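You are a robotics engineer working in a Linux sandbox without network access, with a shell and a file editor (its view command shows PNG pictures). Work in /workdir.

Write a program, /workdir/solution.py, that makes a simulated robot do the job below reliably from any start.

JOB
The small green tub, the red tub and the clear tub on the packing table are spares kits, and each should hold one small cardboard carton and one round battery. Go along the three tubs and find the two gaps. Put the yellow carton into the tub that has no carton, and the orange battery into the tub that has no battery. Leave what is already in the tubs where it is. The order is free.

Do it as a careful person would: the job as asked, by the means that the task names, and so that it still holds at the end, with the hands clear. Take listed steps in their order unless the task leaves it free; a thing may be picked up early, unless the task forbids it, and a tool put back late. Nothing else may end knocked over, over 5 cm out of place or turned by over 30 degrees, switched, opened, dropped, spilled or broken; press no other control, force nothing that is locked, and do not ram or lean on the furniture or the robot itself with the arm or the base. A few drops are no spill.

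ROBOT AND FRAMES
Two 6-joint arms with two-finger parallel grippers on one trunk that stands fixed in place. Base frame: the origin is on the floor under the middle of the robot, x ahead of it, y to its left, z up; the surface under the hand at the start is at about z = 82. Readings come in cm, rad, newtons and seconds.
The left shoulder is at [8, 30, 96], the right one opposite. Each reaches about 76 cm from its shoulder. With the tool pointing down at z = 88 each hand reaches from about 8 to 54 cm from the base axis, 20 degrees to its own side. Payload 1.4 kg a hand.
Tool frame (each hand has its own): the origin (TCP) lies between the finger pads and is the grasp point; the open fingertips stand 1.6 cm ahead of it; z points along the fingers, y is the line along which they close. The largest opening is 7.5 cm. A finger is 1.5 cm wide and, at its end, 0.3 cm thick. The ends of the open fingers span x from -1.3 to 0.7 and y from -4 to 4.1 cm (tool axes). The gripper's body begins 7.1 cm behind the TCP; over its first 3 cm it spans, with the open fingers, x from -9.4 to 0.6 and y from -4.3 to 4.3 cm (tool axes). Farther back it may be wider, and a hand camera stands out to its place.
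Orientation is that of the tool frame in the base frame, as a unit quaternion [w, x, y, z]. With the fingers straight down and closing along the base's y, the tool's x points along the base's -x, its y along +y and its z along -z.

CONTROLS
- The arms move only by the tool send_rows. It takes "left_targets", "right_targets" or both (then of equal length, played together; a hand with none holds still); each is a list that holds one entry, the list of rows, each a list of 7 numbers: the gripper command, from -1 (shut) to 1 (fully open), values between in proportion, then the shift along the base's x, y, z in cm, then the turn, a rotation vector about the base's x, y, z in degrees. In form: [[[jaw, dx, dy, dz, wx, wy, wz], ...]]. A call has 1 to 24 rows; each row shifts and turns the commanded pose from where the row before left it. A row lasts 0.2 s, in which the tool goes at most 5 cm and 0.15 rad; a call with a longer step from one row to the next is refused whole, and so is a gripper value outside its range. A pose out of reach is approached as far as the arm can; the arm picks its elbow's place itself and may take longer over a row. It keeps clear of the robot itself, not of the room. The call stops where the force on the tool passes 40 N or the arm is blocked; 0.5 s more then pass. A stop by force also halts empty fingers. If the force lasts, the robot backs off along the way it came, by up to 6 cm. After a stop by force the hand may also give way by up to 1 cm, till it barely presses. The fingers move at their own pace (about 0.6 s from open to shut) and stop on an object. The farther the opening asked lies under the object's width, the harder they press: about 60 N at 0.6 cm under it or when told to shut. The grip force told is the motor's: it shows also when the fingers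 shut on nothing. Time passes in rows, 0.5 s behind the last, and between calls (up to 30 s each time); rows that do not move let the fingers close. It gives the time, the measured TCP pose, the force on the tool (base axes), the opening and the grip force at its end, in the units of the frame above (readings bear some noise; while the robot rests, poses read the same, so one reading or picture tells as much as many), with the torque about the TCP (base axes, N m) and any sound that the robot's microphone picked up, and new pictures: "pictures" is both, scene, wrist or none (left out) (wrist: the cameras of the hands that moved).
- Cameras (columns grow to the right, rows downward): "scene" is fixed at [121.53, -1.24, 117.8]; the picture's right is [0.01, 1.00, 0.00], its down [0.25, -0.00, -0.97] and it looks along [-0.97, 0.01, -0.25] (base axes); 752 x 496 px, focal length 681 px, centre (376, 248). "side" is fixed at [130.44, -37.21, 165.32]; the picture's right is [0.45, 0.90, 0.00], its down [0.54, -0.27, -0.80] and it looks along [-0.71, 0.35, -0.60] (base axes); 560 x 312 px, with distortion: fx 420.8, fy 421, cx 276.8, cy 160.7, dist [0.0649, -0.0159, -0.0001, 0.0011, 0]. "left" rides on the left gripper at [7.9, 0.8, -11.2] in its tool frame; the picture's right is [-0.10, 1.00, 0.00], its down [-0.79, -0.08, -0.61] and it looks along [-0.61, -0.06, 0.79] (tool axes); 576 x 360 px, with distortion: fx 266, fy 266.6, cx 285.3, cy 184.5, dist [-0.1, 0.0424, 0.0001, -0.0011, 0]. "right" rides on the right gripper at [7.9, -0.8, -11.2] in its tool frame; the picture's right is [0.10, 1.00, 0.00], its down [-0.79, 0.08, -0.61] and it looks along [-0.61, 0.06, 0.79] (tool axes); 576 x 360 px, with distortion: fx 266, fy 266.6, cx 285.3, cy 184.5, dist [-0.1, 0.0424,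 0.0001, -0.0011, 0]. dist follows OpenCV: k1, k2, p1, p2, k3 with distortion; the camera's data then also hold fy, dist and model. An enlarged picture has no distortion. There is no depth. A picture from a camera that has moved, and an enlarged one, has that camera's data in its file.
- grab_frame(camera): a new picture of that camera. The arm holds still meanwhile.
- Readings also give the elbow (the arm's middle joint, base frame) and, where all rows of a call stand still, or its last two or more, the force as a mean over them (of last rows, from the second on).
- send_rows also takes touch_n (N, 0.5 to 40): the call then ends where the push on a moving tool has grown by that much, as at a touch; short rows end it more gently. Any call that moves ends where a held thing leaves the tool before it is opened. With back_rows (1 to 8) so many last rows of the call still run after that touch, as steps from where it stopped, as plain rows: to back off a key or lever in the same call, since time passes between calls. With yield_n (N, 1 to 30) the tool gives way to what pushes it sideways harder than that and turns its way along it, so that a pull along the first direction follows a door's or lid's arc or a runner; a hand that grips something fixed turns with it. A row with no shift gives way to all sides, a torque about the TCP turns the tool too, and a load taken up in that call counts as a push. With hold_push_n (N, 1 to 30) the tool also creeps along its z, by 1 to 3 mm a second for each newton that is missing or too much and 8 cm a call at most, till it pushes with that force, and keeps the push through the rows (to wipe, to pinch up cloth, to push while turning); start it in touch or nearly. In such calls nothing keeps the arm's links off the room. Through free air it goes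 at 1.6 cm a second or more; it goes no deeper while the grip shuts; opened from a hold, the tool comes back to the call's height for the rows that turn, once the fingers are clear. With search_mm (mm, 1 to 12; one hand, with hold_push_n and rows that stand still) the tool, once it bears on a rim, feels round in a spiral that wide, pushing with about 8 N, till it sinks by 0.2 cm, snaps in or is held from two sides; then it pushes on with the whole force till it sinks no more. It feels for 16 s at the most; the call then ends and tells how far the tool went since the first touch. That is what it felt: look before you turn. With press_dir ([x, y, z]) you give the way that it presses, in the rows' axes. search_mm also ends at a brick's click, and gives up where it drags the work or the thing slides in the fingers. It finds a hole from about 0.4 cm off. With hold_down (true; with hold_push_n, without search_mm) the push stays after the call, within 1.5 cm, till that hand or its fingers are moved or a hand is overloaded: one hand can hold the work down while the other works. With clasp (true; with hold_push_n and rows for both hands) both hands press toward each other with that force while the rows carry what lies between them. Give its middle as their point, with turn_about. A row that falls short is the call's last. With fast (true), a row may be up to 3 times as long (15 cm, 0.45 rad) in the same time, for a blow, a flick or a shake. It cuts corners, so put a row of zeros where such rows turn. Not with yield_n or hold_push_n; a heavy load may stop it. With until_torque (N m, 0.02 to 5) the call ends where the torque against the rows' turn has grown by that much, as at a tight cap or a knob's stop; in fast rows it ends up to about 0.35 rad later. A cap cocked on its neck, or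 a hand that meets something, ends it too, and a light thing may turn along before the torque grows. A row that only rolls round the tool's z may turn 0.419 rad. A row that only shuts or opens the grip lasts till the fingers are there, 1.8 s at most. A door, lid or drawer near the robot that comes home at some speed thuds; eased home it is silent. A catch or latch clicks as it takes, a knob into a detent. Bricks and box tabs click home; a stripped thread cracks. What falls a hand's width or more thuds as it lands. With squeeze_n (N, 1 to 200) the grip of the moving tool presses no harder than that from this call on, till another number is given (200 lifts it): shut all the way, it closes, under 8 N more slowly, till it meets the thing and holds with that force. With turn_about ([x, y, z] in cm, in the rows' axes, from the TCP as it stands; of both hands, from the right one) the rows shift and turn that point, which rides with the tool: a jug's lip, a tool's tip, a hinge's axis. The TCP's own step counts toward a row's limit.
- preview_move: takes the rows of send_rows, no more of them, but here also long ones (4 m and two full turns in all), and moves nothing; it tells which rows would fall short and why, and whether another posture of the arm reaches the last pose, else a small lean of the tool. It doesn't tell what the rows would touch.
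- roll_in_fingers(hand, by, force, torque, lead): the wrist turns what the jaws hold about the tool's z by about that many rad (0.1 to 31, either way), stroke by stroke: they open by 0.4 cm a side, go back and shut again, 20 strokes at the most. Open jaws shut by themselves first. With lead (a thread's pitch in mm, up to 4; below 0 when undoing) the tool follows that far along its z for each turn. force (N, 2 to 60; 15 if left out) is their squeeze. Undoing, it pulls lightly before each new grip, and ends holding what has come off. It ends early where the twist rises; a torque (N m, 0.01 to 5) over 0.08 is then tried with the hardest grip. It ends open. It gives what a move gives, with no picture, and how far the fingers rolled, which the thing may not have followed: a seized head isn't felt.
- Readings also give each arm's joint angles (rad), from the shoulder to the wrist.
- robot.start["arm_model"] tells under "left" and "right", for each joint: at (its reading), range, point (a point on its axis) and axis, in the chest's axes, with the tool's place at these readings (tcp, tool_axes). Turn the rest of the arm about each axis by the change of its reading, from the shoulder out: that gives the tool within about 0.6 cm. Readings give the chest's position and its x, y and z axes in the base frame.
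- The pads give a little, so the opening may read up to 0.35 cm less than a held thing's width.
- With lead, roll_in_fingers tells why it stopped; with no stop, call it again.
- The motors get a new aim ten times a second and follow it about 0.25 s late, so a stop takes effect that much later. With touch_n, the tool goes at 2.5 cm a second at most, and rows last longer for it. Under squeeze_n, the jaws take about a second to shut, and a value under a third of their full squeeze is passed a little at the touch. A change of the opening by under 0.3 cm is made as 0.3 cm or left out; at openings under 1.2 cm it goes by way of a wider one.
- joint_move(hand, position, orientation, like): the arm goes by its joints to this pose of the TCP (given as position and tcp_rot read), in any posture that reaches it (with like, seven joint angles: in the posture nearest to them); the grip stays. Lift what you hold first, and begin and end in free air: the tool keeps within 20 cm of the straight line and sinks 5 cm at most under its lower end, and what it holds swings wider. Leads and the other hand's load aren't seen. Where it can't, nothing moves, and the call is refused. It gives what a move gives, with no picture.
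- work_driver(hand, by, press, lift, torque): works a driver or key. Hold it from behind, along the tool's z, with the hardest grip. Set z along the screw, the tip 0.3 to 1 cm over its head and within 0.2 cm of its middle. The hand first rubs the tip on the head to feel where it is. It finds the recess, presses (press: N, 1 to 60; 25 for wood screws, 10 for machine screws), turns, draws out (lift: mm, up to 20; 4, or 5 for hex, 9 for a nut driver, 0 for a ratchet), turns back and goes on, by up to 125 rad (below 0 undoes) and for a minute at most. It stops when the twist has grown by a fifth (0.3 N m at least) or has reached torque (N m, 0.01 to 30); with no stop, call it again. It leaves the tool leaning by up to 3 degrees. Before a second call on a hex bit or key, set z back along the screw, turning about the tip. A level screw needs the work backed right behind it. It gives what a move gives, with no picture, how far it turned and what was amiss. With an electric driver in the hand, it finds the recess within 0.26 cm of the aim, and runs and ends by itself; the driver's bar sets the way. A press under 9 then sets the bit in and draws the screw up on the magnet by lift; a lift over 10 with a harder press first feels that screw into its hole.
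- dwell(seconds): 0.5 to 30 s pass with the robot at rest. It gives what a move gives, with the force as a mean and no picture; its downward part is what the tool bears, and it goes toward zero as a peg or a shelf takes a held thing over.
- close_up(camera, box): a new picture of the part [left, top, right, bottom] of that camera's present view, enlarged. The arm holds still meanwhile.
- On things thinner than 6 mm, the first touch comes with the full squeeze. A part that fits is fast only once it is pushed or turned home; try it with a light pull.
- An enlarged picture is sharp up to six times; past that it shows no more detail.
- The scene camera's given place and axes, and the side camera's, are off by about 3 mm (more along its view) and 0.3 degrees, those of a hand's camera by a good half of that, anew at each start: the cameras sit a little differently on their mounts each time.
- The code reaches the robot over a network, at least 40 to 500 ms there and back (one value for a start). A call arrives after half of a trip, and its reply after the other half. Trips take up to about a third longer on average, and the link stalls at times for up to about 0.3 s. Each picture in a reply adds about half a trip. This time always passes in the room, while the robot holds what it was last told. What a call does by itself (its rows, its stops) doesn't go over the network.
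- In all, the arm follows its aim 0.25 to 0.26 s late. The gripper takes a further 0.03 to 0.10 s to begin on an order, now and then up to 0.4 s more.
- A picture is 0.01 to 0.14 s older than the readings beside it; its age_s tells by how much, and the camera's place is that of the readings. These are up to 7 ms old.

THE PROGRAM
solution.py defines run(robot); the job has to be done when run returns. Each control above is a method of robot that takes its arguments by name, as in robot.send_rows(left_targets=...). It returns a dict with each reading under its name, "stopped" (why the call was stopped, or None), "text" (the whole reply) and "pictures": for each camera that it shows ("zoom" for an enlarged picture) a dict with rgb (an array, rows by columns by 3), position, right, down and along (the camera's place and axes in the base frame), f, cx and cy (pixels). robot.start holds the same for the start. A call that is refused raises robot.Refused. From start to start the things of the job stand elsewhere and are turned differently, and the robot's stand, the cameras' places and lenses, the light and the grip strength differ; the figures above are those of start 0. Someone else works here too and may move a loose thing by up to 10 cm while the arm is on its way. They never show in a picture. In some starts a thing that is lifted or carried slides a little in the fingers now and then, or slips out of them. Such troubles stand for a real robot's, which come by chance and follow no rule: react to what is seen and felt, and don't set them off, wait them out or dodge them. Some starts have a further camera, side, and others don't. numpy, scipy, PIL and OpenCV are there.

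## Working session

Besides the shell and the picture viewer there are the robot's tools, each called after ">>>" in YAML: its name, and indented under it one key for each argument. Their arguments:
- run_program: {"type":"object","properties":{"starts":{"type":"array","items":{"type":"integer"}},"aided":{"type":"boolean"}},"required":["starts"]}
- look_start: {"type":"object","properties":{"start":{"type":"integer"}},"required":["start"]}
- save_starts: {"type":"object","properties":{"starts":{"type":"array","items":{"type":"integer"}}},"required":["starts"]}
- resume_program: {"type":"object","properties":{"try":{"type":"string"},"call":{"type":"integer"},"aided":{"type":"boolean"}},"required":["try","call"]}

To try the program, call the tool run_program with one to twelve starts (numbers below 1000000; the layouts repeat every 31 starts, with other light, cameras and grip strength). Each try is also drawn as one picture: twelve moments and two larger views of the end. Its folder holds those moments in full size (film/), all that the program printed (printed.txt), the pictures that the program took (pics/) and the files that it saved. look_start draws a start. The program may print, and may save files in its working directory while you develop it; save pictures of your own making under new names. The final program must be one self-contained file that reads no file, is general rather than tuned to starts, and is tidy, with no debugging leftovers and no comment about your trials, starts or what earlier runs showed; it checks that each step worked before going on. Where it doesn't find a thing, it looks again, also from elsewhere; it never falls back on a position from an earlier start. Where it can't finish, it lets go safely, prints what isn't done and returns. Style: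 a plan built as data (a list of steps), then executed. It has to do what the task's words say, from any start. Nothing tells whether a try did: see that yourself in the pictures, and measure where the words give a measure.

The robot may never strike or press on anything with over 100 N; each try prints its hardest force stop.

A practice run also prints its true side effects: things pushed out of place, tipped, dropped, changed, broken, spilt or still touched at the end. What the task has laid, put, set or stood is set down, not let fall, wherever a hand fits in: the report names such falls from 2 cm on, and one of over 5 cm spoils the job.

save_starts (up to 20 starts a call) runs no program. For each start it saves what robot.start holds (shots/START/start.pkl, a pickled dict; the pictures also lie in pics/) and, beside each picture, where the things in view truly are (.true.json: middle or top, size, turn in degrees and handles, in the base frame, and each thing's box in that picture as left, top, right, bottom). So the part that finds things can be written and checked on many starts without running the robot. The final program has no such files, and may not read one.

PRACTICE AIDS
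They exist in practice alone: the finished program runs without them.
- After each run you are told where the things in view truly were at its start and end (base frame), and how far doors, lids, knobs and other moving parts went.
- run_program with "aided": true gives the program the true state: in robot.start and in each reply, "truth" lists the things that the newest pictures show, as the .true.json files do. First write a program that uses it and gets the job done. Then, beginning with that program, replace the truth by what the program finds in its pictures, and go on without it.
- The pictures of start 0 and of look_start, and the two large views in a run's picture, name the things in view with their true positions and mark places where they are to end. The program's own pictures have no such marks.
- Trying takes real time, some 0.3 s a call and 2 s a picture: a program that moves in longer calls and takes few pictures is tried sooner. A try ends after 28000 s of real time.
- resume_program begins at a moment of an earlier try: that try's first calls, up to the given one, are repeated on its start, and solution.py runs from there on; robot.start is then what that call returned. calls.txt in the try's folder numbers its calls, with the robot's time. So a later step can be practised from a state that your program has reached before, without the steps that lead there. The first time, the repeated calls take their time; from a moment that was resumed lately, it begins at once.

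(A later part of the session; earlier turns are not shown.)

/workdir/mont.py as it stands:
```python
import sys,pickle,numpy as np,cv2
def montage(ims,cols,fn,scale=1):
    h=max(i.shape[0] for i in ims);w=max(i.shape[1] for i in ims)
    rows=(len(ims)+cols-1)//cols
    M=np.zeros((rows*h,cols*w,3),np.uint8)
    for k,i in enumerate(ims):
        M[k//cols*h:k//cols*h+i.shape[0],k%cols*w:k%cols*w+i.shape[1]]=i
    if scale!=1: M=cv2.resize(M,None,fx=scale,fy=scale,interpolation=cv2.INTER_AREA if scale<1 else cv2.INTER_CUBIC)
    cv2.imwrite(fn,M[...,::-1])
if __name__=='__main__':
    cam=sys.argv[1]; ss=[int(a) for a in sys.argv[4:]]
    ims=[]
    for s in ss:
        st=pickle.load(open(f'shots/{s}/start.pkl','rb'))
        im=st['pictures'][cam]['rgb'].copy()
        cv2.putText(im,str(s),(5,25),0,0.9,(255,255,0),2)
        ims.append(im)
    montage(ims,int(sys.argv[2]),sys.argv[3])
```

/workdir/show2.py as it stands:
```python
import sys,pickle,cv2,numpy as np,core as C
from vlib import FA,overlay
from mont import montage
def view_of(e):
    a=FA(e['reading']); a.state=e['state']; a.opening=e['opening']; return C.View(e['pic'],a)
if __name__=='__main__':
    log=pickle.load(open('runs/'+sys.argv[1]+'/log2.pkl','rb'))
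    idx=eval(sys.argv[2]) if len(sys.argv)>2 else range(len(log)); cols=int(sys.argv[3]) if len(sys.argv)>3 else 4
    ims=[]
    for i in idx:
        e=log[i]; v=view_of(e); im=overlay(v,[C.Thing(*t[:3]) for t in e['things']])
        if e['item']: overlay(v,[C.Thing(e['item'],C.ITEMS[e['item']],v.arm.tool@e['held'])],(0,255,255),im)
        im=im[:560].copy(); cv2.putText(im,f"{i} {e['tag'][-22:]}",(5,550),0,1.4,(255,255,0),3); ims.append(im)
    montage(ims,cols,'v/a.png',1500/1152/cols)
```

>>> run_program:
  starts: [6,14,22,23,30,17,25,20]
  aided: true

```text
start 6: the program ran to its end; ended at 256 s after 145 calls; force stops 0; side effects: none; picture: runs/010_start6/film.png
truly, at the start (base frame, cm): valve carton middle [58.8, 1.1, 83.4], turned 118.0 degrees; finished badge tub middle [69.9, -0.3, 83.7], turned 85.0 degrees; rechargeable cell middle [56.1, 10.2, 82.7], turned 14.0 degrees; weak valve tub middle [71.0, 15.0, 84.0], turned 90.0 degrees; postal scale tare button middle [58.7, -34.5, 85.6], slid to -0.0 (shut 0.0, open 0.2); postal scale on button middle [58.7, -19.5, 85.6], slid to -0.0 (shut 0.0, open 0.2); rechargeable cell middle [64.6, 30.0, 83.1], turned 90.0 degrees; postal scale middle [68.0, -27.0, 83.7], turned -90.0 degrees; food box middle [69.0, 30.0, 85.0], turned -180.0 degrees; packed mailer middle [61.0, -52.0, 83.5], turned -86.0 degrees; scale pan middle [71.5, -27.0, 86.6], slid to -0.0 (shut -0.2, open 0.8); valve carton middle [71.5, 30.0, 83.8], turned 90.0 degrees; valve carton middle [68.5, 15.0, 83.8], turned 90.0 degrees; stationery drawer middle [67.2, -48.7, 69.8], slid to 0.0 (shut 0.0, open 33.6); mailer drawer middle [67.2, 10.0, 69.8], slid to 0.0 (shut 0.0, open 33.6); rechargeable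 cell middle [70.2, 2.7, 83.1], turned 85.0 degrees
truly, at the end (base frame, cm): valve carton middle [69.5, -0.4, 83.8], turned 80.0 degrees; finished badge tub middle [69.2, 0.1, 83.7], turned 86.0 degrees; rechargeable cell middle [68.5, 17.9, 83.1], turned 98.0 degrees; weak valve tub middle [71.0, 15.0, 84.0], turned 90.0 degrees; postal scale tare button middle [58.7, -34.5, 85.6], slid to -0.0 (shut 0.0, open 0.2); postal scale on button middle [58.7, -19.5, 85.6], slid to -0.0 (shut 0.0, open 0.2); rechargeable cell middle [64.6, 30.0, 83.1], turned 90.0 degrees; packed mailer middle [61.0, -52.0, 83.5], turned -86.0 degrees; food box middle [69.0, 30.0, 85.0], turned -180.0 degrees; postal scale middle [68.0, -27.0, 83.7], turned -90.0 degrees; valve carton middle [71.5, 30.0, 83.8], turned 90.0 degrees; scale pan middle [71.5, -27.0, 86.6], slid to -0.0 (shut -0.2, open 0.8)
truly, parts that move: postal scale tare button slides from 0 (shut) to 2 (open) mm: -0 at the start, -0 to -0 on the way, -0 at the end; postal scale on button slides from 0 (shut) to 2 (open) mm: -0 at the start, -0 to -0 on the way, -0 at the end; scale pan slides from -2 (shut) to 8 (open) mm: -0 at the start, -0 to -0 on the way, -0 at the end; stationery drawer slides from 0 (shut) to 336 (open) mm: 0 at the start, 0 to 0 on the way, 0 at the end; mailer drawer slides from 0 (shut) to 336 (open) mm: 0 at the start, 0 to 0 on the way, 0 at the end; badge press lever turns from 55 (shut) to 0 (open) degrees: 55 at the start, 55 to 55 on the way, 55 at the end; upper die slides from -2 (shut) to 57 (open) mm: 55 at the start, 55 to 55 on the way, 55 at the end; sealer arm turns from 14 (shut) to 0 (open) degrees: 14 at the start, 14 to 14 on the way, 14 at the end
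looks 27 real 566

start 14: the program ran to its end; ended at 254 s after 131 calls; force stops 0; side effects: none; picture: runs/010_start14/film.png
truly, at the start (base frame, cm): valve carton middle [41.6, -2.7, 83.4], turned 145.0 degrees; finished badge tub middle [57.5, -15.9, 83.7], turned 84.0 degrees; rechargeable cell middle [54.5, 12.8, 82.7], turned -91.0 degrees; weak valve tub middle [61.0, 5.0, 84.0], turned 90.0 degrees; postal scale on button middle [48.7, -29.5, 85.6], slid to -0.0 (shut 0.0, open 0.2); postal scale tare button middle [48.7, -44.5, 85.6], slid to -0.0 (shut 0.0, open 0.2); rechargeable cell middle [54.6, 20.0, 83.1], turned 90.0 degrees; postal scale middle [58.0, -37.0, 83.7], turned -90.0 degrees; food box middle [59.0, 20.0, 85.0], turned -180.0 degrees; scale pan middle [61.5, -37.0, 86.6], slid to -0.0 (shut -0.2, open 0.8); valve carton middle [61.5, 20.0, 83.8], turned 90.0 degrees; rechargeable cell middle [57.8, -12.9, 83.1], turned 84.0 degrees; valve carton middle [58.5, 5.0, 83.8], turned 90.0 degrees; packed mailer middle [51.0, -62.0, 83.5], turned -86.0 degrees; upper die middle [74.5, 27.0, 93.9], slid to 5.5 (shut -0.2, open 5.7); badge drawer middle [57.2, 58.7, 69.8], slid to 0.0 (shut 0.0, open 33.6)
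truly, at the end (base frame, cm): valve carton middle [57.6, -17.3, 83.8], turned 86.0 degrees; finished badge tub middle [57.6, -15.9, 83.7], turned 84.0 degrees; rechargeable cell middle [66.3, 5.7, 83.1], turned -175.0 degrees; weak valve tub middle [60.9, 5.0, 84.0], turned 90.0 degrees; postal scale on button middle [48.7, -29.5, 85.6], slid to -0.0 (shut 0.0, open 0.2); postal scale tare button middle [48.7, -44.5, 85.6], slid to -0.0 (shut 0.0, open 0.2); postal scale middle [58.0, -37.0, 83.7], turned -90.0 degrees; rechargeable cell middle [54.6, 20.0, 83.1], turned 90.0 degrees; scale pan middle [61.5, -37.0, 86.6], slid to -0.0 (shut -0.2, open 0.8); food box middle [59.0, 20.0, 85.0], turned 180.0 degrees; packed mailer middle [51.0, -62.0, 83.5], turned -86.0 degrees; valve carton middle [61.5, 20.0, 83.8], turned 90.0 degrees; rechargeable cell middle [57.9, -12.9, 83.1], turned 84.0 degrees; valve carton middle [58.1, 5.1, 83.8], turned 91.0 degrees; stationery drawer middle [57.2, -58.7, 69.8], slid to 0.0 (shut 0.0, open 33.6)
truly, parts that move: postal scale on button slides from 0 (shut) to 2 (open) mm: -0 at the start, -0 to -0 on the way, -0 at the end; postal scale tare button slides from 0 (shut) to 2 (open) mm: -0 at the start, -0 to -0 on the way, -0 at the end; scale pan slides from -2 (shut) to 8 (open) mm: -0 at the start, -0 to -0 on the way, -0 at the end; upper die slides from -2 (shut) to 57 (open) mm: 55 at the start, 55 to 55 on the way, 55 at the end; badge drawer slides from 0 (shut) to 336 (open) mm: 0 at the start, 0 to 0 on the way, 0 at the end; badge press lever turns from 55 (shut) to 0 (open) degrees: 55 at the start, 55 to 55 on the way, 55 at the end; mailer drawer slides from 0 (shut) to 336 (open) mm: 0 at the start, 0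 to 0 on the way, 0 at the end; stationery drawer slides from 0 (shut) to 336 (open) mm: 0 at the start, 0 to 0 on the way, 0 at the end
looks 27 real 552

start 22: the program ran to its end; ended at 260 s after 142 calls; force stops 0; side effects: none; picture: runs/010_start22/film.png
truly, at the start (base frame, cm): valve carton middle [55.1, -9.2, 83.4], turned 111.0 degrees; finished badge tub middle [68.8, -13.9, 83.7], turned -112.0 degrees; rechargeable cell middle [58.6, 5.9, 82.7], turned 125.0 degrees; weak valve tub middle [71.0, 5.0, 84.0], turned 90.0 degrees; postal scale on button middle [58.7, -29.5, 85.6], slid to -0.0 (shut 0.0, open 0.2); postal scale tare button middle [58.7, -44.5, 85.6], slid to -0.0 (shut 0.0, open 0.2); rechargeable cell middle [64.6, 20.0, 83.1], turned 90.0 degrees; postal scale middle [68.0, -37.0, 83.7], turned -90.0 degrees; food box middle [69.0, 20.0, 85.0], turned -180.0 degrees; rechargeable cell middle [67.7, -16.7, 83.1], turned -112.0 degrees; scale pan middle [71.5, -37.0, 86.6], slid to -0.0 (shut -0.2, open 0.8); valve carton middle [71.5, 20.0, 83.8], turned 90.0 degrees; valve carton middle [68.5, 5.0, 83.8], turned 90.0 degrees; packed mailer middle [61.0, -62.0, 83.5], turned -86.0 degrees; stationery drawer middle [67.2, -58.7, 69.8], slid to 0.0 (shut 0.0, open 33.6); badge drawer middle [67.2, 58.7, 69.8], slid to 0.0 (shut 0.0, open 33.6)
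truly, at the end (base frame, cm): valve carton middle [69.0, -13.0, 83.8], turned 73.0 degrees; finished badge tub middle [68.7, -13.9, 83.7], turned -112.0 degrees; rechargeable cell middle [68.0, 1.2, 83.1], turned 98.0 degrees; weak valve tub middle [71.0, 5.0, 84.0], turned 90.0 degrees; postal scale on button middle [58.7, -29.5, 85.6], slid to -0.0 (shut 0.0, open 0.2); postal scale tare button middle [58.7, -44.5, 85.6], slid to -0.0 (shut 0.0, open 0.2); postal scale middle [68.0, -37.0, 83.7], turned -90.0 degrees; rechargeable cell middle [64.6, 20.0, 83.1], turned 90.0 degrees; scale pan middle [71.5, -37.0, 86.6], slid to -0.0 (shut -0.2, open 0.8); packed mailer middle [61.0, -62.0, 83.5], turned -86.0 degrees; food box middle [69.0, 20.0, 85.0], turned -180.0 degrees; rechargeable cell middle [67.5, -16.7, 83.1], turned -112.0 degrees
truly, parts that move: postal scale on button slides from 0 (shut) to 2 (open) mm: -0 at the start, -0 to -0 on the way, -0 at the end; postal scale tare button slides from 0 (shut) to 2 (open) mm: -0 at the start, -0 to -0 on the way, -0 at the end; scale pan slides from -2 (shut) to 8 (open) mm: -0 at the start, -0 to -0 on the way, -0 at the end; stationery drawer slides from 0 (shut) to 336 (open) mm: 0 at the start, 0 to 0 on the way, 0 at the end; badge drawer slides from 0 (shut) to 336 (open) mm: 0 at the start, 0 to 0 on the way, 0 at the end; mailer drawer slides from 0 (shut) to 336 (open) mm: 0 at the start, 0 to 0 on the way, 0 at the end; upper die slides from -2 (shut) to 57 (open) mm: 55 at the start, 55 to 55 on the way, 55 at the end; badge press lever turns from 55 (shut) to 0 (open) degrees: 55 at the start, 55 to 55 on the way, 55 at the end
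looks 26 real 600

start 23: the program ran to its end; ended at 298 s after 134 calls; force stops 0; side effects: none; picture: runs/010_start23/film.png
truly, at the start (base frame, cm): valve carton middle [49.1, -13.4, 83.4], turned 9.0 degrees; finished badge tub middle [63.7, -7.5, 83.7], turned 75.0 degrees; rechargeable cell middle [51.5, 18.9, 82.7], turned -33.0 degrees; weak valve tub middle [71.0, 10.0, 84.0], turned 90.0 degrees; postal scale on button middle [58.7, -24.5, 85.6], slid to -0.0 (shut 0.0, open 0.2); postal scale tare button middle [58.7, -39.5, 85.6], slid to -0.0 (shut 0.0, open 0.2); rechargeable cell middle [64.6, 25.0, 83.1], turned 90.0 degrees; postal scale middle [68.0, -32.0, 83.7], turned -90.0 degrees; food box middle [69.0, 25.0, 85.0], turned -180.0 degrees; scale pan middle [71.5, -32.0, 86.6], slid to -0.0 (shut -0.2, open 0.8); valve carton middle [71.5, 25.0, 83.8], turned 90.0 degrees; packed mailer middle [61.0, -57.0, 83.5], turned -86.0 degrees; valve carton middle [68.5, 10.0, 83.8], turned 90.0 degrees; rechargeable cell middle [64.5, -4.6, 83.1], turned 75.0 degrees; stationery drawer middle [67.2, -53.7, 69.8], slid to 0.0 (shut 0.0, open 33.6); mailer drawer middle [67.2, 5.0, 69.8], slid to 0.0 (shut 0.0, open 33.6)
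truly, at the end (base frame, cm): valve carton middle [63.5, -9.4, 83.8], turned -102.0 degrees; finished badge tub middle [64.1, -7.3, 83.7], turned 75.0 degrees; rechargeable cell middle [67.7, 13.1, 83.1], turned -83.0 degrees; weak valve tub middle [71.0, 10.0, 84.0], turned 90.0 degrees; postal scale tare button middle [58.7, -39.5, 85.6], slid to -0.0 (shut 0.0, open 0.2); postal scale on button middle [58.7, -24.5, 85.6], slid to -0.0 (shut 0.0, open 0.2); rechargeable cell middle [64.6, 25.0, 83.1], turned 90.0 degrees; postal scale middle [68.0, -32.0, 83.7], turned -90.0 degrees; packed mailer middle [61.0, -57.0, 83.5], turned -86.0 degrees; food box middle [69.0, 25.0, 85.0], turned -180.0 degrees; scale pan middle [71.5, -32.0, 86.6], slid to -0.0 (shut -0.2, open 0.8); valve carton middle [71.5, 25.0, 83.8], turned 90.0 degrees
truly, parts that move: postal scale on button slides from 0 (shut) to 2 (open) mm: -0 at the start, -0 to -0 on the way, -0 at the end; postal scale tare button slides from 0 (shut) to 2 (open) mm: -0 at the start, -0 to -0 on the way, -0 at the end; scale pan slides from -2 (shut) to 8 (open) mm: -0 at the start, -0 to -0 on the way, -0 at the end; stationery drawer slides from 0 (shut) to 336 (open) mm: 0 at the start, 0 to 0 on the way, 0 at the end; mailer drawer slides from 0 (shut) to 336 (open) mm: 0 at the start, 0 to 0 on the way, 0 at the end; upper die slides from -2 (shut) to 57 (open) mm: 55 at the start, 55 to 55 on the way, 55 at the end; badge press lever turns from 55 (shut) to 0 (open) degrees: 55 at the start, 55 to 55 on the way, 55 at the end; sealer arm turns from 14 (shut) to 0 (open) degrees: 14 at the start, 14 to 14 on the way, 14 at the end
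looks 26 real 679

start 30: the program ran to its end; ended at 282 s after 137 calls; force stops 0; side effects: none; picture: runs/010_start30/film.png
truly, at the start (base frame, cm): valve carton middle [51.6, -13.2, 83.4], turned 82.0 degrees; finished badge tub middle [69.6, -5.2, 83.7], turned -99.0 degrees; rechargeable cell middle [59.8, 2.3, 82.7], turned -81.0 degrees; weak valve tub middle [71.0, 10.0, 84.0], turned 90.0 degrees; postal scale on button middle [58.7, -24.5, 85.6], slid to -0.0 (shut 0.0, open 0.2); postal scale tare button middle [58.7, -39.5, 85.6], slid to -0.0 (shut 0.0, open 0.2); rechargeable cell middle [64.6, 25.0, 83.1], turned 90.0 degrees; postal scale middle [68.0, -32.0, 83.7], turned -90.0 degrees; food box middle [69.0, 25.0, 85.0], turned -180.0 degrees; scale pan middle [71.5, -32.0, 86.6], slid to -0.0 (shut -0.2, open 0.8); valve carton middle [71.5, 25.0, 83.8], turned 90.0 degrees; packed mailer middle [61.0, -57.0, 83.5], turned -86.0 degrees; valve carton middle [68.5, 10.0, 83.8], turned 90.0 degrees; rechargeable cell middle [69.2, -8.2, 83.1], turned -99.0 degrees; stationery drawer middle [67.2, -53.7, 69.8], slid to 0.0 (shut 0.0, open 33.6); mailer drawer middle [67.2, 5.0, 69.8], slid to 0.0 (shut 0.0, open 33.6)
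truly, at the end (base frame, cm): valve carton middle [68.0, -3.8, 83.8], turned 75.0 degrees; finished badge tub middle [68.0, -5.1, 83.7], turned -97.0 degrees; rechargeable cell middle [67.6, 6.7, 83.1], turned -86.0 degrees; weak valve tub middle [70.4, 10.3, 84.0], turned 89.0 degrees; postal scale tare button middle [58.7, -39.5, 85.6], slid to -0.0 (shut 0.0, open 0.2); postal scale on button middle [58.7, -24.5, 85.6], slid to -0.0 (shut 0.0, open 0.2); rechargeable cell middle [64.6, 25.0, 83.1], turned 90.0 degrees; packed mailer middle [61.0, -57.0, 83.5], turned -86.0 degrees; postal scale middle [68.0, -32.0, 83.7], turned -90.0 degrees; food box middle [69.0, 25.0, 85.0], turned -180.0 degrees; scale pan middle [71.5, -32.0, 86.6], slid to -0.0 (shut -0.2, open 0.8); valve carton middle [71.5, 25.0, 83.8], turned 90.0 degrees
truly, parts that move: postal scale on button slides from 0 (shut) to 2 (open) mm: -0 at the start, -0 to -0 on the way, -0 at the end; postal scale tare button slides from 0 (shut) to 2 (open) mm: -0 at the start, -0 to -0 on the way, -0 at the end; scale pan slides from -2 (shut) to 8 (open) mm: -0 at the start, -0 to -0 on the way, -0 at the end; stationery drawer slides from 0 (shut) to 336 (open) mm: 0 at the start, 0 to 0 on the way, 0 at the end; mailer drawer slides from 0 (shut) to 336 (open) mm: 0 at the start, 0 to 0 on the way, 0 at the end; upper die slides from -2 (shut) to 57 (open) mm: 55 at the start, 55 to 55 on the way, 55 at the end; badge press lever turns from 55 (shut) to 0 (open) degrees: 55 at the start, 55 to 55 on the way, 55 at the end; sealer arm turns from 14 (shut) to 0 (open) degrees: 14 at the start, 14 to 14 on the way, 14 at the end
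looks 25 real 654

start 17: the program ran to its end; ended at 416 s after 227 calls; force stops 0; side effects: none; picture: runs/010_start17/film.png
truly, at the start (base frame, cm): valve carton middle [50.2, -11.4, 83.4], turned -132.0 degrees; finished badge tub middle [62.6, -9.8, 83.7], turned -88.0 degrees; rechargeable cell middle [55.2, 7.3, 82.7], turned -92.0 degrees; weak valve tub middle [66.0, 10.0, 84.0], turned 90.0 degrees; postal scale on button middle [53.7, -24.5, 85.6], slid to -0.0 (shut 0.0, open 0.2); postal scale tare button middle [53.7, -39.5, 85.6], slid to -0.0 (shut 0.0, open 0.2); rechargeable cell middle [59.6, 25.0, 83.1], turned 90.0 degrees; postal scale middle [63.0, -32.0, 83.7], turned -90.0 degrees; food box middle [64.0, 25.0, 85.0], turned -180.0 degrees; scale pan middle [66.5, -32.0, 86.6], slid to -0.0 (shut -0.2, open 0.8); valve carton middle [66.5, 25.0, 83.8], turned 90.0 degrees; rechargeable cell middle [62.7, -12.8, 83.1], turned -88.0 degrees; valve carton middle [63.5, 10.0, 83.8], turned 90.0 degrees; packed mailer middle [56.0, -57.0, 83.5], turned -86.0 degrees; stationery drawer middle [62.2, -53.7, 69.8], slid to 0.0 (shut 0.0, open 33.6); mailer drawer middle [62.2, 5.0, 69.8], slid to 0.0 (shut 0.0, open 33.6)
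truly, at the end (base frame, cm): valve carton middle [62.6, -8.9, 83.8], turned -86.0 degrees; finished badge tub middle [62.6, -9.8, 83.7], turned -88.0 degrees; rechargeable cell middle [72.8, 10.0, 83.1], turned -3.0 degrees; weak valve tub middle [67.0, 9.9, 84.0], turned 90.0 degrees; postal scale tare button middle [53.7, -39.5, 85.6], slid to -0.0 (shut 0.0, open 0.2); postal scale on button middle [53.7, -24.5, 85.6], slid to -0.0 (shut 0.0, open 0.2); rechargeable cell middle [59.6, 25.0, 83.1], turned 90.0 degrees; postal scale middle [63.0, -32.0, 83.7], turned -90.0 degrees; packed mailer middle [56.0, -57.0, 83.5], turned -86.0 degrees; food box middle [64.0, 25.0, 85.0], turned -180.0 degrees; scale pan middle [66.5, -32.0, 86.6], slid to -0.0 (shut -0.2, open 0.8); valve carton middle [66.5, 25.0, 83.8], turned 90.0 degrees; rechargeable cell middle [62.7, -12.8, 83.1], turned -88.0 degrees; valve carton middle [64.5, 9.9, 83.8], turned 90.0 degrees
truly, parts that move: postal scale on button slides from 0 (shut) to 2 (open) mm: -0 at the start, -0 to -0 on the way, -0 at the end; postal scale tare button slides from 0 (shut) to 2 (open) mm: -0 at the start, -0 to -0 on the way, -0 at the end; scale pan slides from -2 (shut) to 8 (open) mm: -0 at the start, -0 to -0 on the way, -0 at the end; stationery drawer slides from 0 (shut) to 336 (open) mm: 0 at the start, 0 to 0 on the way, 0 at the end; mailer drawer slides from 0 (shut) to 336 (open) mm: 0 at the start, 0 to 0 on the way, 0 at the end; badge drawer slides from 0 (shut) to 336 (open) mm: 0 at the start, 0 to 0 on the way, 0 at the end; badge press lever turns from 55 (shut) to 0 (open) degrees: 55 at the start, 55 to 55 on the way, 55 at the end; upper die slides from -2 (shut) to 57 (open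) mm: 55 at the start, 55 to 55 on the way, 55 at the end
267s Going again: the orange battery is held up above the floor.
304s Going again: the orange battery is held up above the floor.
339s Going again: the orange battery is held up above the floor.
363s Going again: the orange battery is held up above the floor.
looks 39 real 998

start 25: the program ran to its end; ended at 316 s after 149 calls; force stops 0; side effects: none; picture: runs/010_start25/film.png
truly, at the start (base frame, cm): valve carton middle [46.8, -20.4, 83.4], turned 55.0 degrees; finished badge tub middle [64.9, -11.3, 83.7], turned 85.0 degrees; rechargeable cell middle [50.9, 8.7, 82.7], turned -122.0 degrees; weak valve tub middle [66.0, 5.0, 84.0], turned 90.0 degrees; postal scale on button middle [53.7, -29.5, 85.6], slid to -0.0 (shut 0.0, open 0.2); postal scale tare button middle [53.7, -44.5, 85.6], slid to -0.0 (shut 0.0, open 0.2); rechargeable cell middle [59.6, 20.0, 83.1], turned 90.0 degrees; postal scale middle [63.0, -37.0, 83.7], turned -90.0 degrees; food box middle [64.0, 20.0, 85.0], turned -180.0 degrees; scale pan middle [66.5, -37.0, 86.6], slid to -0.0 (shut -0.2, open 0.8); valve carton middle [66.5, 20.0, 83.8], turned 90.0 degrees; rechargeable cell middle [65.1, -8.3, 83.1], turned 85.0 degrees; valve carton middle [63.5, 5.0, 83.8], turned 90.0 degrees; packed mailer middle [56.0, -62.0, 83.5], turned -86.0 degrees; upper die middle [79.5, 27.0, 93.9], slid to 5.5 (shut -0.2, open 5.7); badge drawer middle [62.2, 58.7, 69.8], slid to 0.0 (shut 0.0, open 33.6)
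truly, at the end (base frame, cm): valve carton middle [65.0, -13.4, 83.8], turned 88.0 degrees; finished badge tub middle [64.9, -11.3, 83.7], turned 85.0 degrees; rechargeable cell middle [68.8, 7.6, 83.1], turned -116.0 degrees; weak valve tub middle [66.0, 5.0, 84.0], turned 90.0 degrees; postal scale on button middle [53.7, -29.5, 85.6], slid to -0.0 (shut 0.0, open 0.2); postal scale tare button middle [53.7, -44.5, 85.6], slid to -0.0 (shut 0.0, open 0.2); postal scale middle [63.0, -37.0, 83.7], turned -90.0 degrees; rechargeable cell middle [59.6, 20.0, 83.1], turned 90.0 degrees; scale pan middle [66.5, -37.0, 86.6], slid to -0.0 (shut -0.2, open 0.8); packed mailer middle [56.0, -62.0, 83.5], turned -86.0 degrees; food box middle [64.0, 20.0, 85.0], turned -180.0 degrees; valve carton middle [66.5, 20.0, 83.8], turned 90.0 degrees
truly, parts that move: postal scale on button slides from 0 (shut) to 2 (open) mm: -0 at the start, -0 to -0 on the way, -0 at the end; postal scale tare button slides from 0 (shut) to 2 (open) mm: -0 at the start, -0 to -0 on the way, -0 at the end; scale pan slides from -2 (shut) to 8 (open) mm: -0 at the start, -0 to -0 on the way, -0 at the end; upper die slides from -2 (shut) to 57 (open) mm: 55 at the start, 55 to 55 on the way, 55 at the end; badge drawer slides from 0 (shut) to 336 (open) mm: 0 at the start, 0 to 0 on the way, 0 at the end; mailer drawer slides from 0 (shut) to 336 (open) mm: 0 at the start, 0 to 0 on the way, 0 at the end; badge press lever turns from 55 (shut) to 0 (open) degrees: 55 at the start, 55 to 55 on the way, 55 at the end; label printer print button slides from 0 (shut) to 2 (open) mm: -0 at the start, -0 to -0 on the way, -0 at the end
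104s Going again: the yellow carton has moved.
looks 28 real 708

start 20: the program ran to its end; ended at 290 s after 148 calls; force stops 0; side effects: none; picture: runs/010_start20/film.png
truly, at the start (base frame, cm): valve carton middle [43.9, -11.4, 83.4], turned 0.0 degrees; finished badge tub middle [58.5, -14.8, 83.7], turned 11.0 degrees; rechargeable cell middle [39.1, 18.9, 82.7], turned -37.0 degrees; weak valve tub middle [61.0, 5.0, 84.0], turned 90.0 degrees; postal scale on button middle [48.7, -29.5, 85.6], slid to -0.0 (shut 0.0, open 0.2); postal scale tare button middle [48.7, -44.5, 85.6], slid to -0.0 (shut 0.0, open 0.2); rechargeable cell middle [54.6, 20.0, 83.1], turned 90.0 degrees; postal scale middle [58.0, -37.0, 83.7], turned -90.0 degrees; food box middle [59.0, 20.0, 85.0], turned -180.0 degrees; scale pan middle [61.5, -37.0, 86.6], slid to -0.0 (shut -0.2, open 0.8); valve carton middle [61.5, 20.0, 83.8], turned 90.0 degrees; rechargeable cell middle [61.4, -14.2, 83.1], turned 11.0 degrees; valve carton middle [58.5, 5.0, 83.8], turned 90.0 degrees; packed mailer middle [51.0, -62.0, 83.5], turned -86.0 degrees; upper die middle [74.5, 27.0, 93.9], slid to 5.5 (shut -0.2, open 5.7); stationery drawer middle [57.2, -58.7, 69.8], slid to 0.0 (shut 0.0, open 33.6)
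truly, at the end (base frame, cm): valve carton middle [56.8, -15.5, 83.8], turned -171.0 degrees; finished badge tub middle [58.5, -14.8, 83.7], turned 11.0 degrees; rechargeable cell middle [65.8, 5.9, 83.1], turned -29.0 degrees; weak valve tub middle [61.0, 5.0, 84.0], turned 90.0 degrees; postal scale on button middle [48.7, -29.5, 85.6], slid to -0.0 (shut 0.0, open 0.2); postal scale tare button middle [48.7, -44.5, 85.6], slid to -0.0 (shut 0.0, open 0.2); postal scale middle [58.0, -37.0, 83.7], turned -90.0 degrees; rechargeable cell middle [54.6, 20.0, 83.1], turned 90.0 degrees; scale pan middle [61.5, -37.0, 86.6], slid to -0.0 (shut -0.2, open 0.8); food box middle [59.0, 20.0, 85.0], turned -180.0 degrees; packed mailer middle [51.0, -62.0, 83.5], turned -86.0 degrees; valve carton middle [61.5, 20.0, 83.8], turned 90.0 degrees; rechargeable cell middle [61.4, -14.2, 83.1], turned 11.0 degrees; valve carton middle [58.5, 5.0, 83.8], turned 90.0 degrees; stationery drawer middle [57.2, -58.7, 69.8], slid to 0.0 (shut 0.0, open 33.6)
truly, parts that move: postal scale on button slides from 0 (shut) to 2 (open) mm: -0 at the start, -0 to -0 on the way, -0 at the end; postal scale tare button slides from 0 (shut) to 2 (open) mm: -0 at the start, -0 to -0 on the way, -0 at the end; scale pan slides from -2 (shut) to 8 (open) mm: -0 at the start, -0 to -0 on the way, -0 at the end; upper die slides from -2 (shut) to 57 (open) mm: 55 at the start, 55 to 55 on the way, 55 at the end; stationery drawer slides from 0 (shut) to 336 (open) mm: 0 at the start, 0 to 0 on the way, 0 at the end; badge drawer slides from 0 (shut) to 336 (open) mm: 0 at the start, 0 to 0 on the way, 0 at the end; badge press lever turns from 55 (shut) to 0 (open) degrees: 55 at the start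, 55 to 55 on the way, 55 at the end; mailer drawer slides from 0 (shut) to 336 (open) mm: 0 at the start, 0 to 0 on the way, 0 at the end
looks 26 real 683
```

```bash
cd /workdir; grep -n "" runs/010_start17/events.txt | sed -n '/put the yellow/,$p' | cut -d: -f2- | cut -c1-170 | awk 'NR>14' | head -62; python show2.py 010_start17 "[4,5,17,21,22,23,24,25,26,27,28,29,35,36,37,38]"
```

```text
 245.1    set_jaw 1.90 -> 1.79
 246.1    touch_down depth 0.50 z84.01 lead [-0.26  0.47 -0.92]
 248.6    set_jaw 0.00 -> 1.29
 250.5 LOOK 20 l fill_gap>pick tool [52.91  7.54 89.4 ] err [-0.01  0.08  0.08] [-0.2  0.1  0.3] ['green tub', 'red tub', 'yellow carton', 'clear tub', 'green battery']
 250.5    held change [0.31 0.05 0.26] [ 0. -1. -0.] opening 1.29
 250.5    best_of cost 3.0 [ 4.88  0.52 -1.56  0.22  0.72  0.53]
 263.8    settle z90.6 miss [-0.14 -0.03  0.05] lead [0.31 0.03 1.07]
 263.8 LOOK 21 l fill_gap>set_down tool [70.07 12.45 90.25] err [-0.5   0.16 -0.26] [ 0.   1.5 -0.3] ['red tub', 'blue carton']
 263.8    held change [ 0.02 -0.    0.03] [ 0. -0. -0.] opening 1.29
 267.2    settle z90.6 miss [ 0.55 -0.27  0.63] lead [ 1.47 -0.31  2.14]
 267.2    settle z89.4 miss [ 0.55 -0.27 -0.62] lead [ 1.47 -0.31  2.14]
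 267.2 PRINT Going again: the orange battery is held up above the floor.
 271.3    best_of cost 2.7 [ 3.67  0.93 -1.78  0.44  0.76  0.1 ]
 277.7    settle z91.1 miss [ 0.06 -0.1   0.39] lead [ 0.14 -0.15  1.14]
 277.7 LOOK 22 l fill_gap>set_down tool [69.93 12.75 91.03] err [-0.26  0.33  0.1 ] [ 0.8  1.6 -0.3] ['red tub', 'blue carton']
 277.7    held change [-0.01 -0.    0.  ] [0. 1. 0.] opening 1.27
 283.3    settle z91.0 miss [ 0.13  0.05 -0.02] lead [0.26 0.05 0.9 ]
 285.9    settle z89.8 miss [0.09 0.01 0.04] lead [ 0.18  0.13 -0.45]
 285.9 LOOK 23 l fill_gap>set_down>descend tool [69.55 12.5  89.69] err [-0.34  0.29  0.05] [ 0.9  1.5 -0.4] ['red tub', 'blue carton']
 289.0    settle z89.8 miss [-0.    0.01 -0.22] lead [ 0.18  0.25 -1.23]
 292.6    settle z88.5 miss [0.12 0.   0.17] lead [ 0.31  0.19 -0.29]
 292.6 LOOK 24 l fill_gap>set_down>descend tool [69.71 12.73 88.3 ] err [-0.34  0.33 -0.01] [ 1.   1.3 -0.5] ['red tub', 'blue carton']
 299.3    settle z88.5 miss [-0.28  0.09 -0.81] lead [-0.08  0.11 -1.  ]
 302.0    settle z87.3 miss [ 0.06 -0.   -0.21] lead [-0.43  0.19 -1.4 ]
 302.0 LOOK 25 l fill_gap>set_down>descend tool [69.81 12.72 87.46] err [-0.33  0.32 -0.04] [ 1.   1.1 -0.5] ['red tub']
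 302.0    settle z87.3 miss [ 0.06 -0.   -0.18] lead [-0.43  0.19 -1.4 ]
 304.1    settle z86.0 miss [-0.28  0.24 -1.13] lead [-0.71  0.42 -2.53]
 304.1 PRINT Going again: the orange battery is held up above the floor.
 309.2    best_of cost 1.9 [ 3.41  1.   -1.68  0.43  0.73  0.11]
 315.2    settle z91.1 miss [-0.14  0.04 -0.15] lead [ 0.22 -0.25  0.88]
 315.2 LOOK 26 l fill_gap>set_down tool [69.51 12.57 91.32] err [-0.31  0.31  0.07] [ 1.1  1.2 -0.3] ['red tub', 'blue carton']
 315.2    held change [0. 0. 0.] [0. 0. 0.] opening 1.27
 321.9    settle z91.0 miss [ 0.   -0.08  0.04] lead [ 0.19 -0.18 -0.27]
 324.5    settle z89.8 miss [-0.02  0.01  0.25] lead [ 0.27 -0.17  0.71]
 324.5 LOOK 27 l fill_gap>set_down>descend tool [69.85 12.44 89.5 ] err [-0.27  0.3   0.06] [ 1.3  0.9 -0.3] ['red tub', 'blue carton']
 331.0    settle z89.8 miss [-0.19 -0.01 -0.37] lead [ 0.13 -0.06 -0.19]
 332.5    settle z88.5 miss [ 0.08 -0.05  0.03] lead [ 0.21 -0.11 -0.15]
 332.5 LOOK 28 l fill_gap>set_down>descend tool [69.72 12.5  88.47] err [-0.28  0.29  0.05] [ 1.5  0.7 -0.3] ['red tub', 'blue carton']
 332.5    settle z88.5 miss [0.13 0.04 0.04] lead [ 0.21 -0.11 -0.15]
 335.9    settle z87.3 miss [ 0.05  0.15 -0.15] lead [ 0.15  0.06 -0.71]
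 335.9 LOOK 29 l fill_gap>set_down>descend tool [69.81 12.38 87.42] err [-0.27  0.28  0.06] [ 1.4  0.7 -0.3] ['red tub']
 337.8    settle z87.3 miss [-0.05 -0.03 -0.16] lead [ 0.11  0.03 -0.87]
 339.1    settle z86.0 miss [-0.45  0.11 -1.17] lead [-0.34  0.14 -2.04]
 339.1 PRINT Going again: the orange battery is held up above the floor.
 344.1    best_of cost 2.4 [ 3.76  0.92 -1.75  0.44  0.76  0.12]
 350.1    settle z91.1 miss [-0.08  0.   -0.67] lead [ 0.31 -0.19  0.78]
 350.1 LOOK 30 l fill_gap>set_down tool [69.93 12.36 91.95] err [-0.24  0.23  0.24] [ 1.8  0.7 -0.2] ['red tub', 'blue carton']
 350.1    held change [ 0.04 -0.03  0.  ] [ 0. -0. -0.] opening 1.27
 352.6    settle z91.1 miss [-0.02 -0.03 -0.  ] lead [ 0.29 -0.22  0.78]
 355.0    settle z89.9 miss [-0.04  0.02 -0.21] lead [ 0.38 -0.22  0.89]
 355.0 LOOK 31 l fill_gap>set_down>descend tool [69.93 12.43 89.95] err [-0.25  0.27  0.11] [ 2.   0.6 -0.3] ['red tub', 'blue carton']
 355.0    settle z89.9 miss [-0.02  0.   -0.08] lead [ 0.38 -0.22  0.89]
 357.3    settle z88.6 miss [ 0.    0.05 -0.27] lead [ 0.38 -0.17  0.61]
 357.3 LOOK 32 l fill_gap>set_down>descend tool [69.92 12.41 88.84] err [-0.24  0.3   0.06] [ 1.9  0.5 -0.3] ['red tub', 'blue carton']
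 357.3    settle z88.6 miss [ 0.02 -0.02 -0.22] lead [ 0.38 -0.17  0.61]
 361.1    settle z87.4 miss [-0.12 -0.1   0.11] lead [-0.05 -0.2  -1.1 ]
 361.1 LOOK 33 l fill_gap>set_down>descend tool [70.06 12.45 87.28] err [-0.24  0.26  0.08] [ 1.8  0.3 -0.3] ['red tub']
 361.1    settle z87.4 miss [-0.1  -0.03  0.08] lead [-0.05 -0.2  -1.1 ]
 363.2    settle z86.1 miss [-0.44  0.13 -0.97] lead [-0.49 -0.07 -2.06]
 363.2 PRINT Going again: the orange battery is held up above the floor.
 368.3    best_of cost 2.5 [ 3.7   0.96 -1.76  0.44  0.76  0.1 ]
 373.2    settle z91.1 miss [ 0.2  -0.1  -0.52] lead [ 0.2  -0.1   0.48]
```

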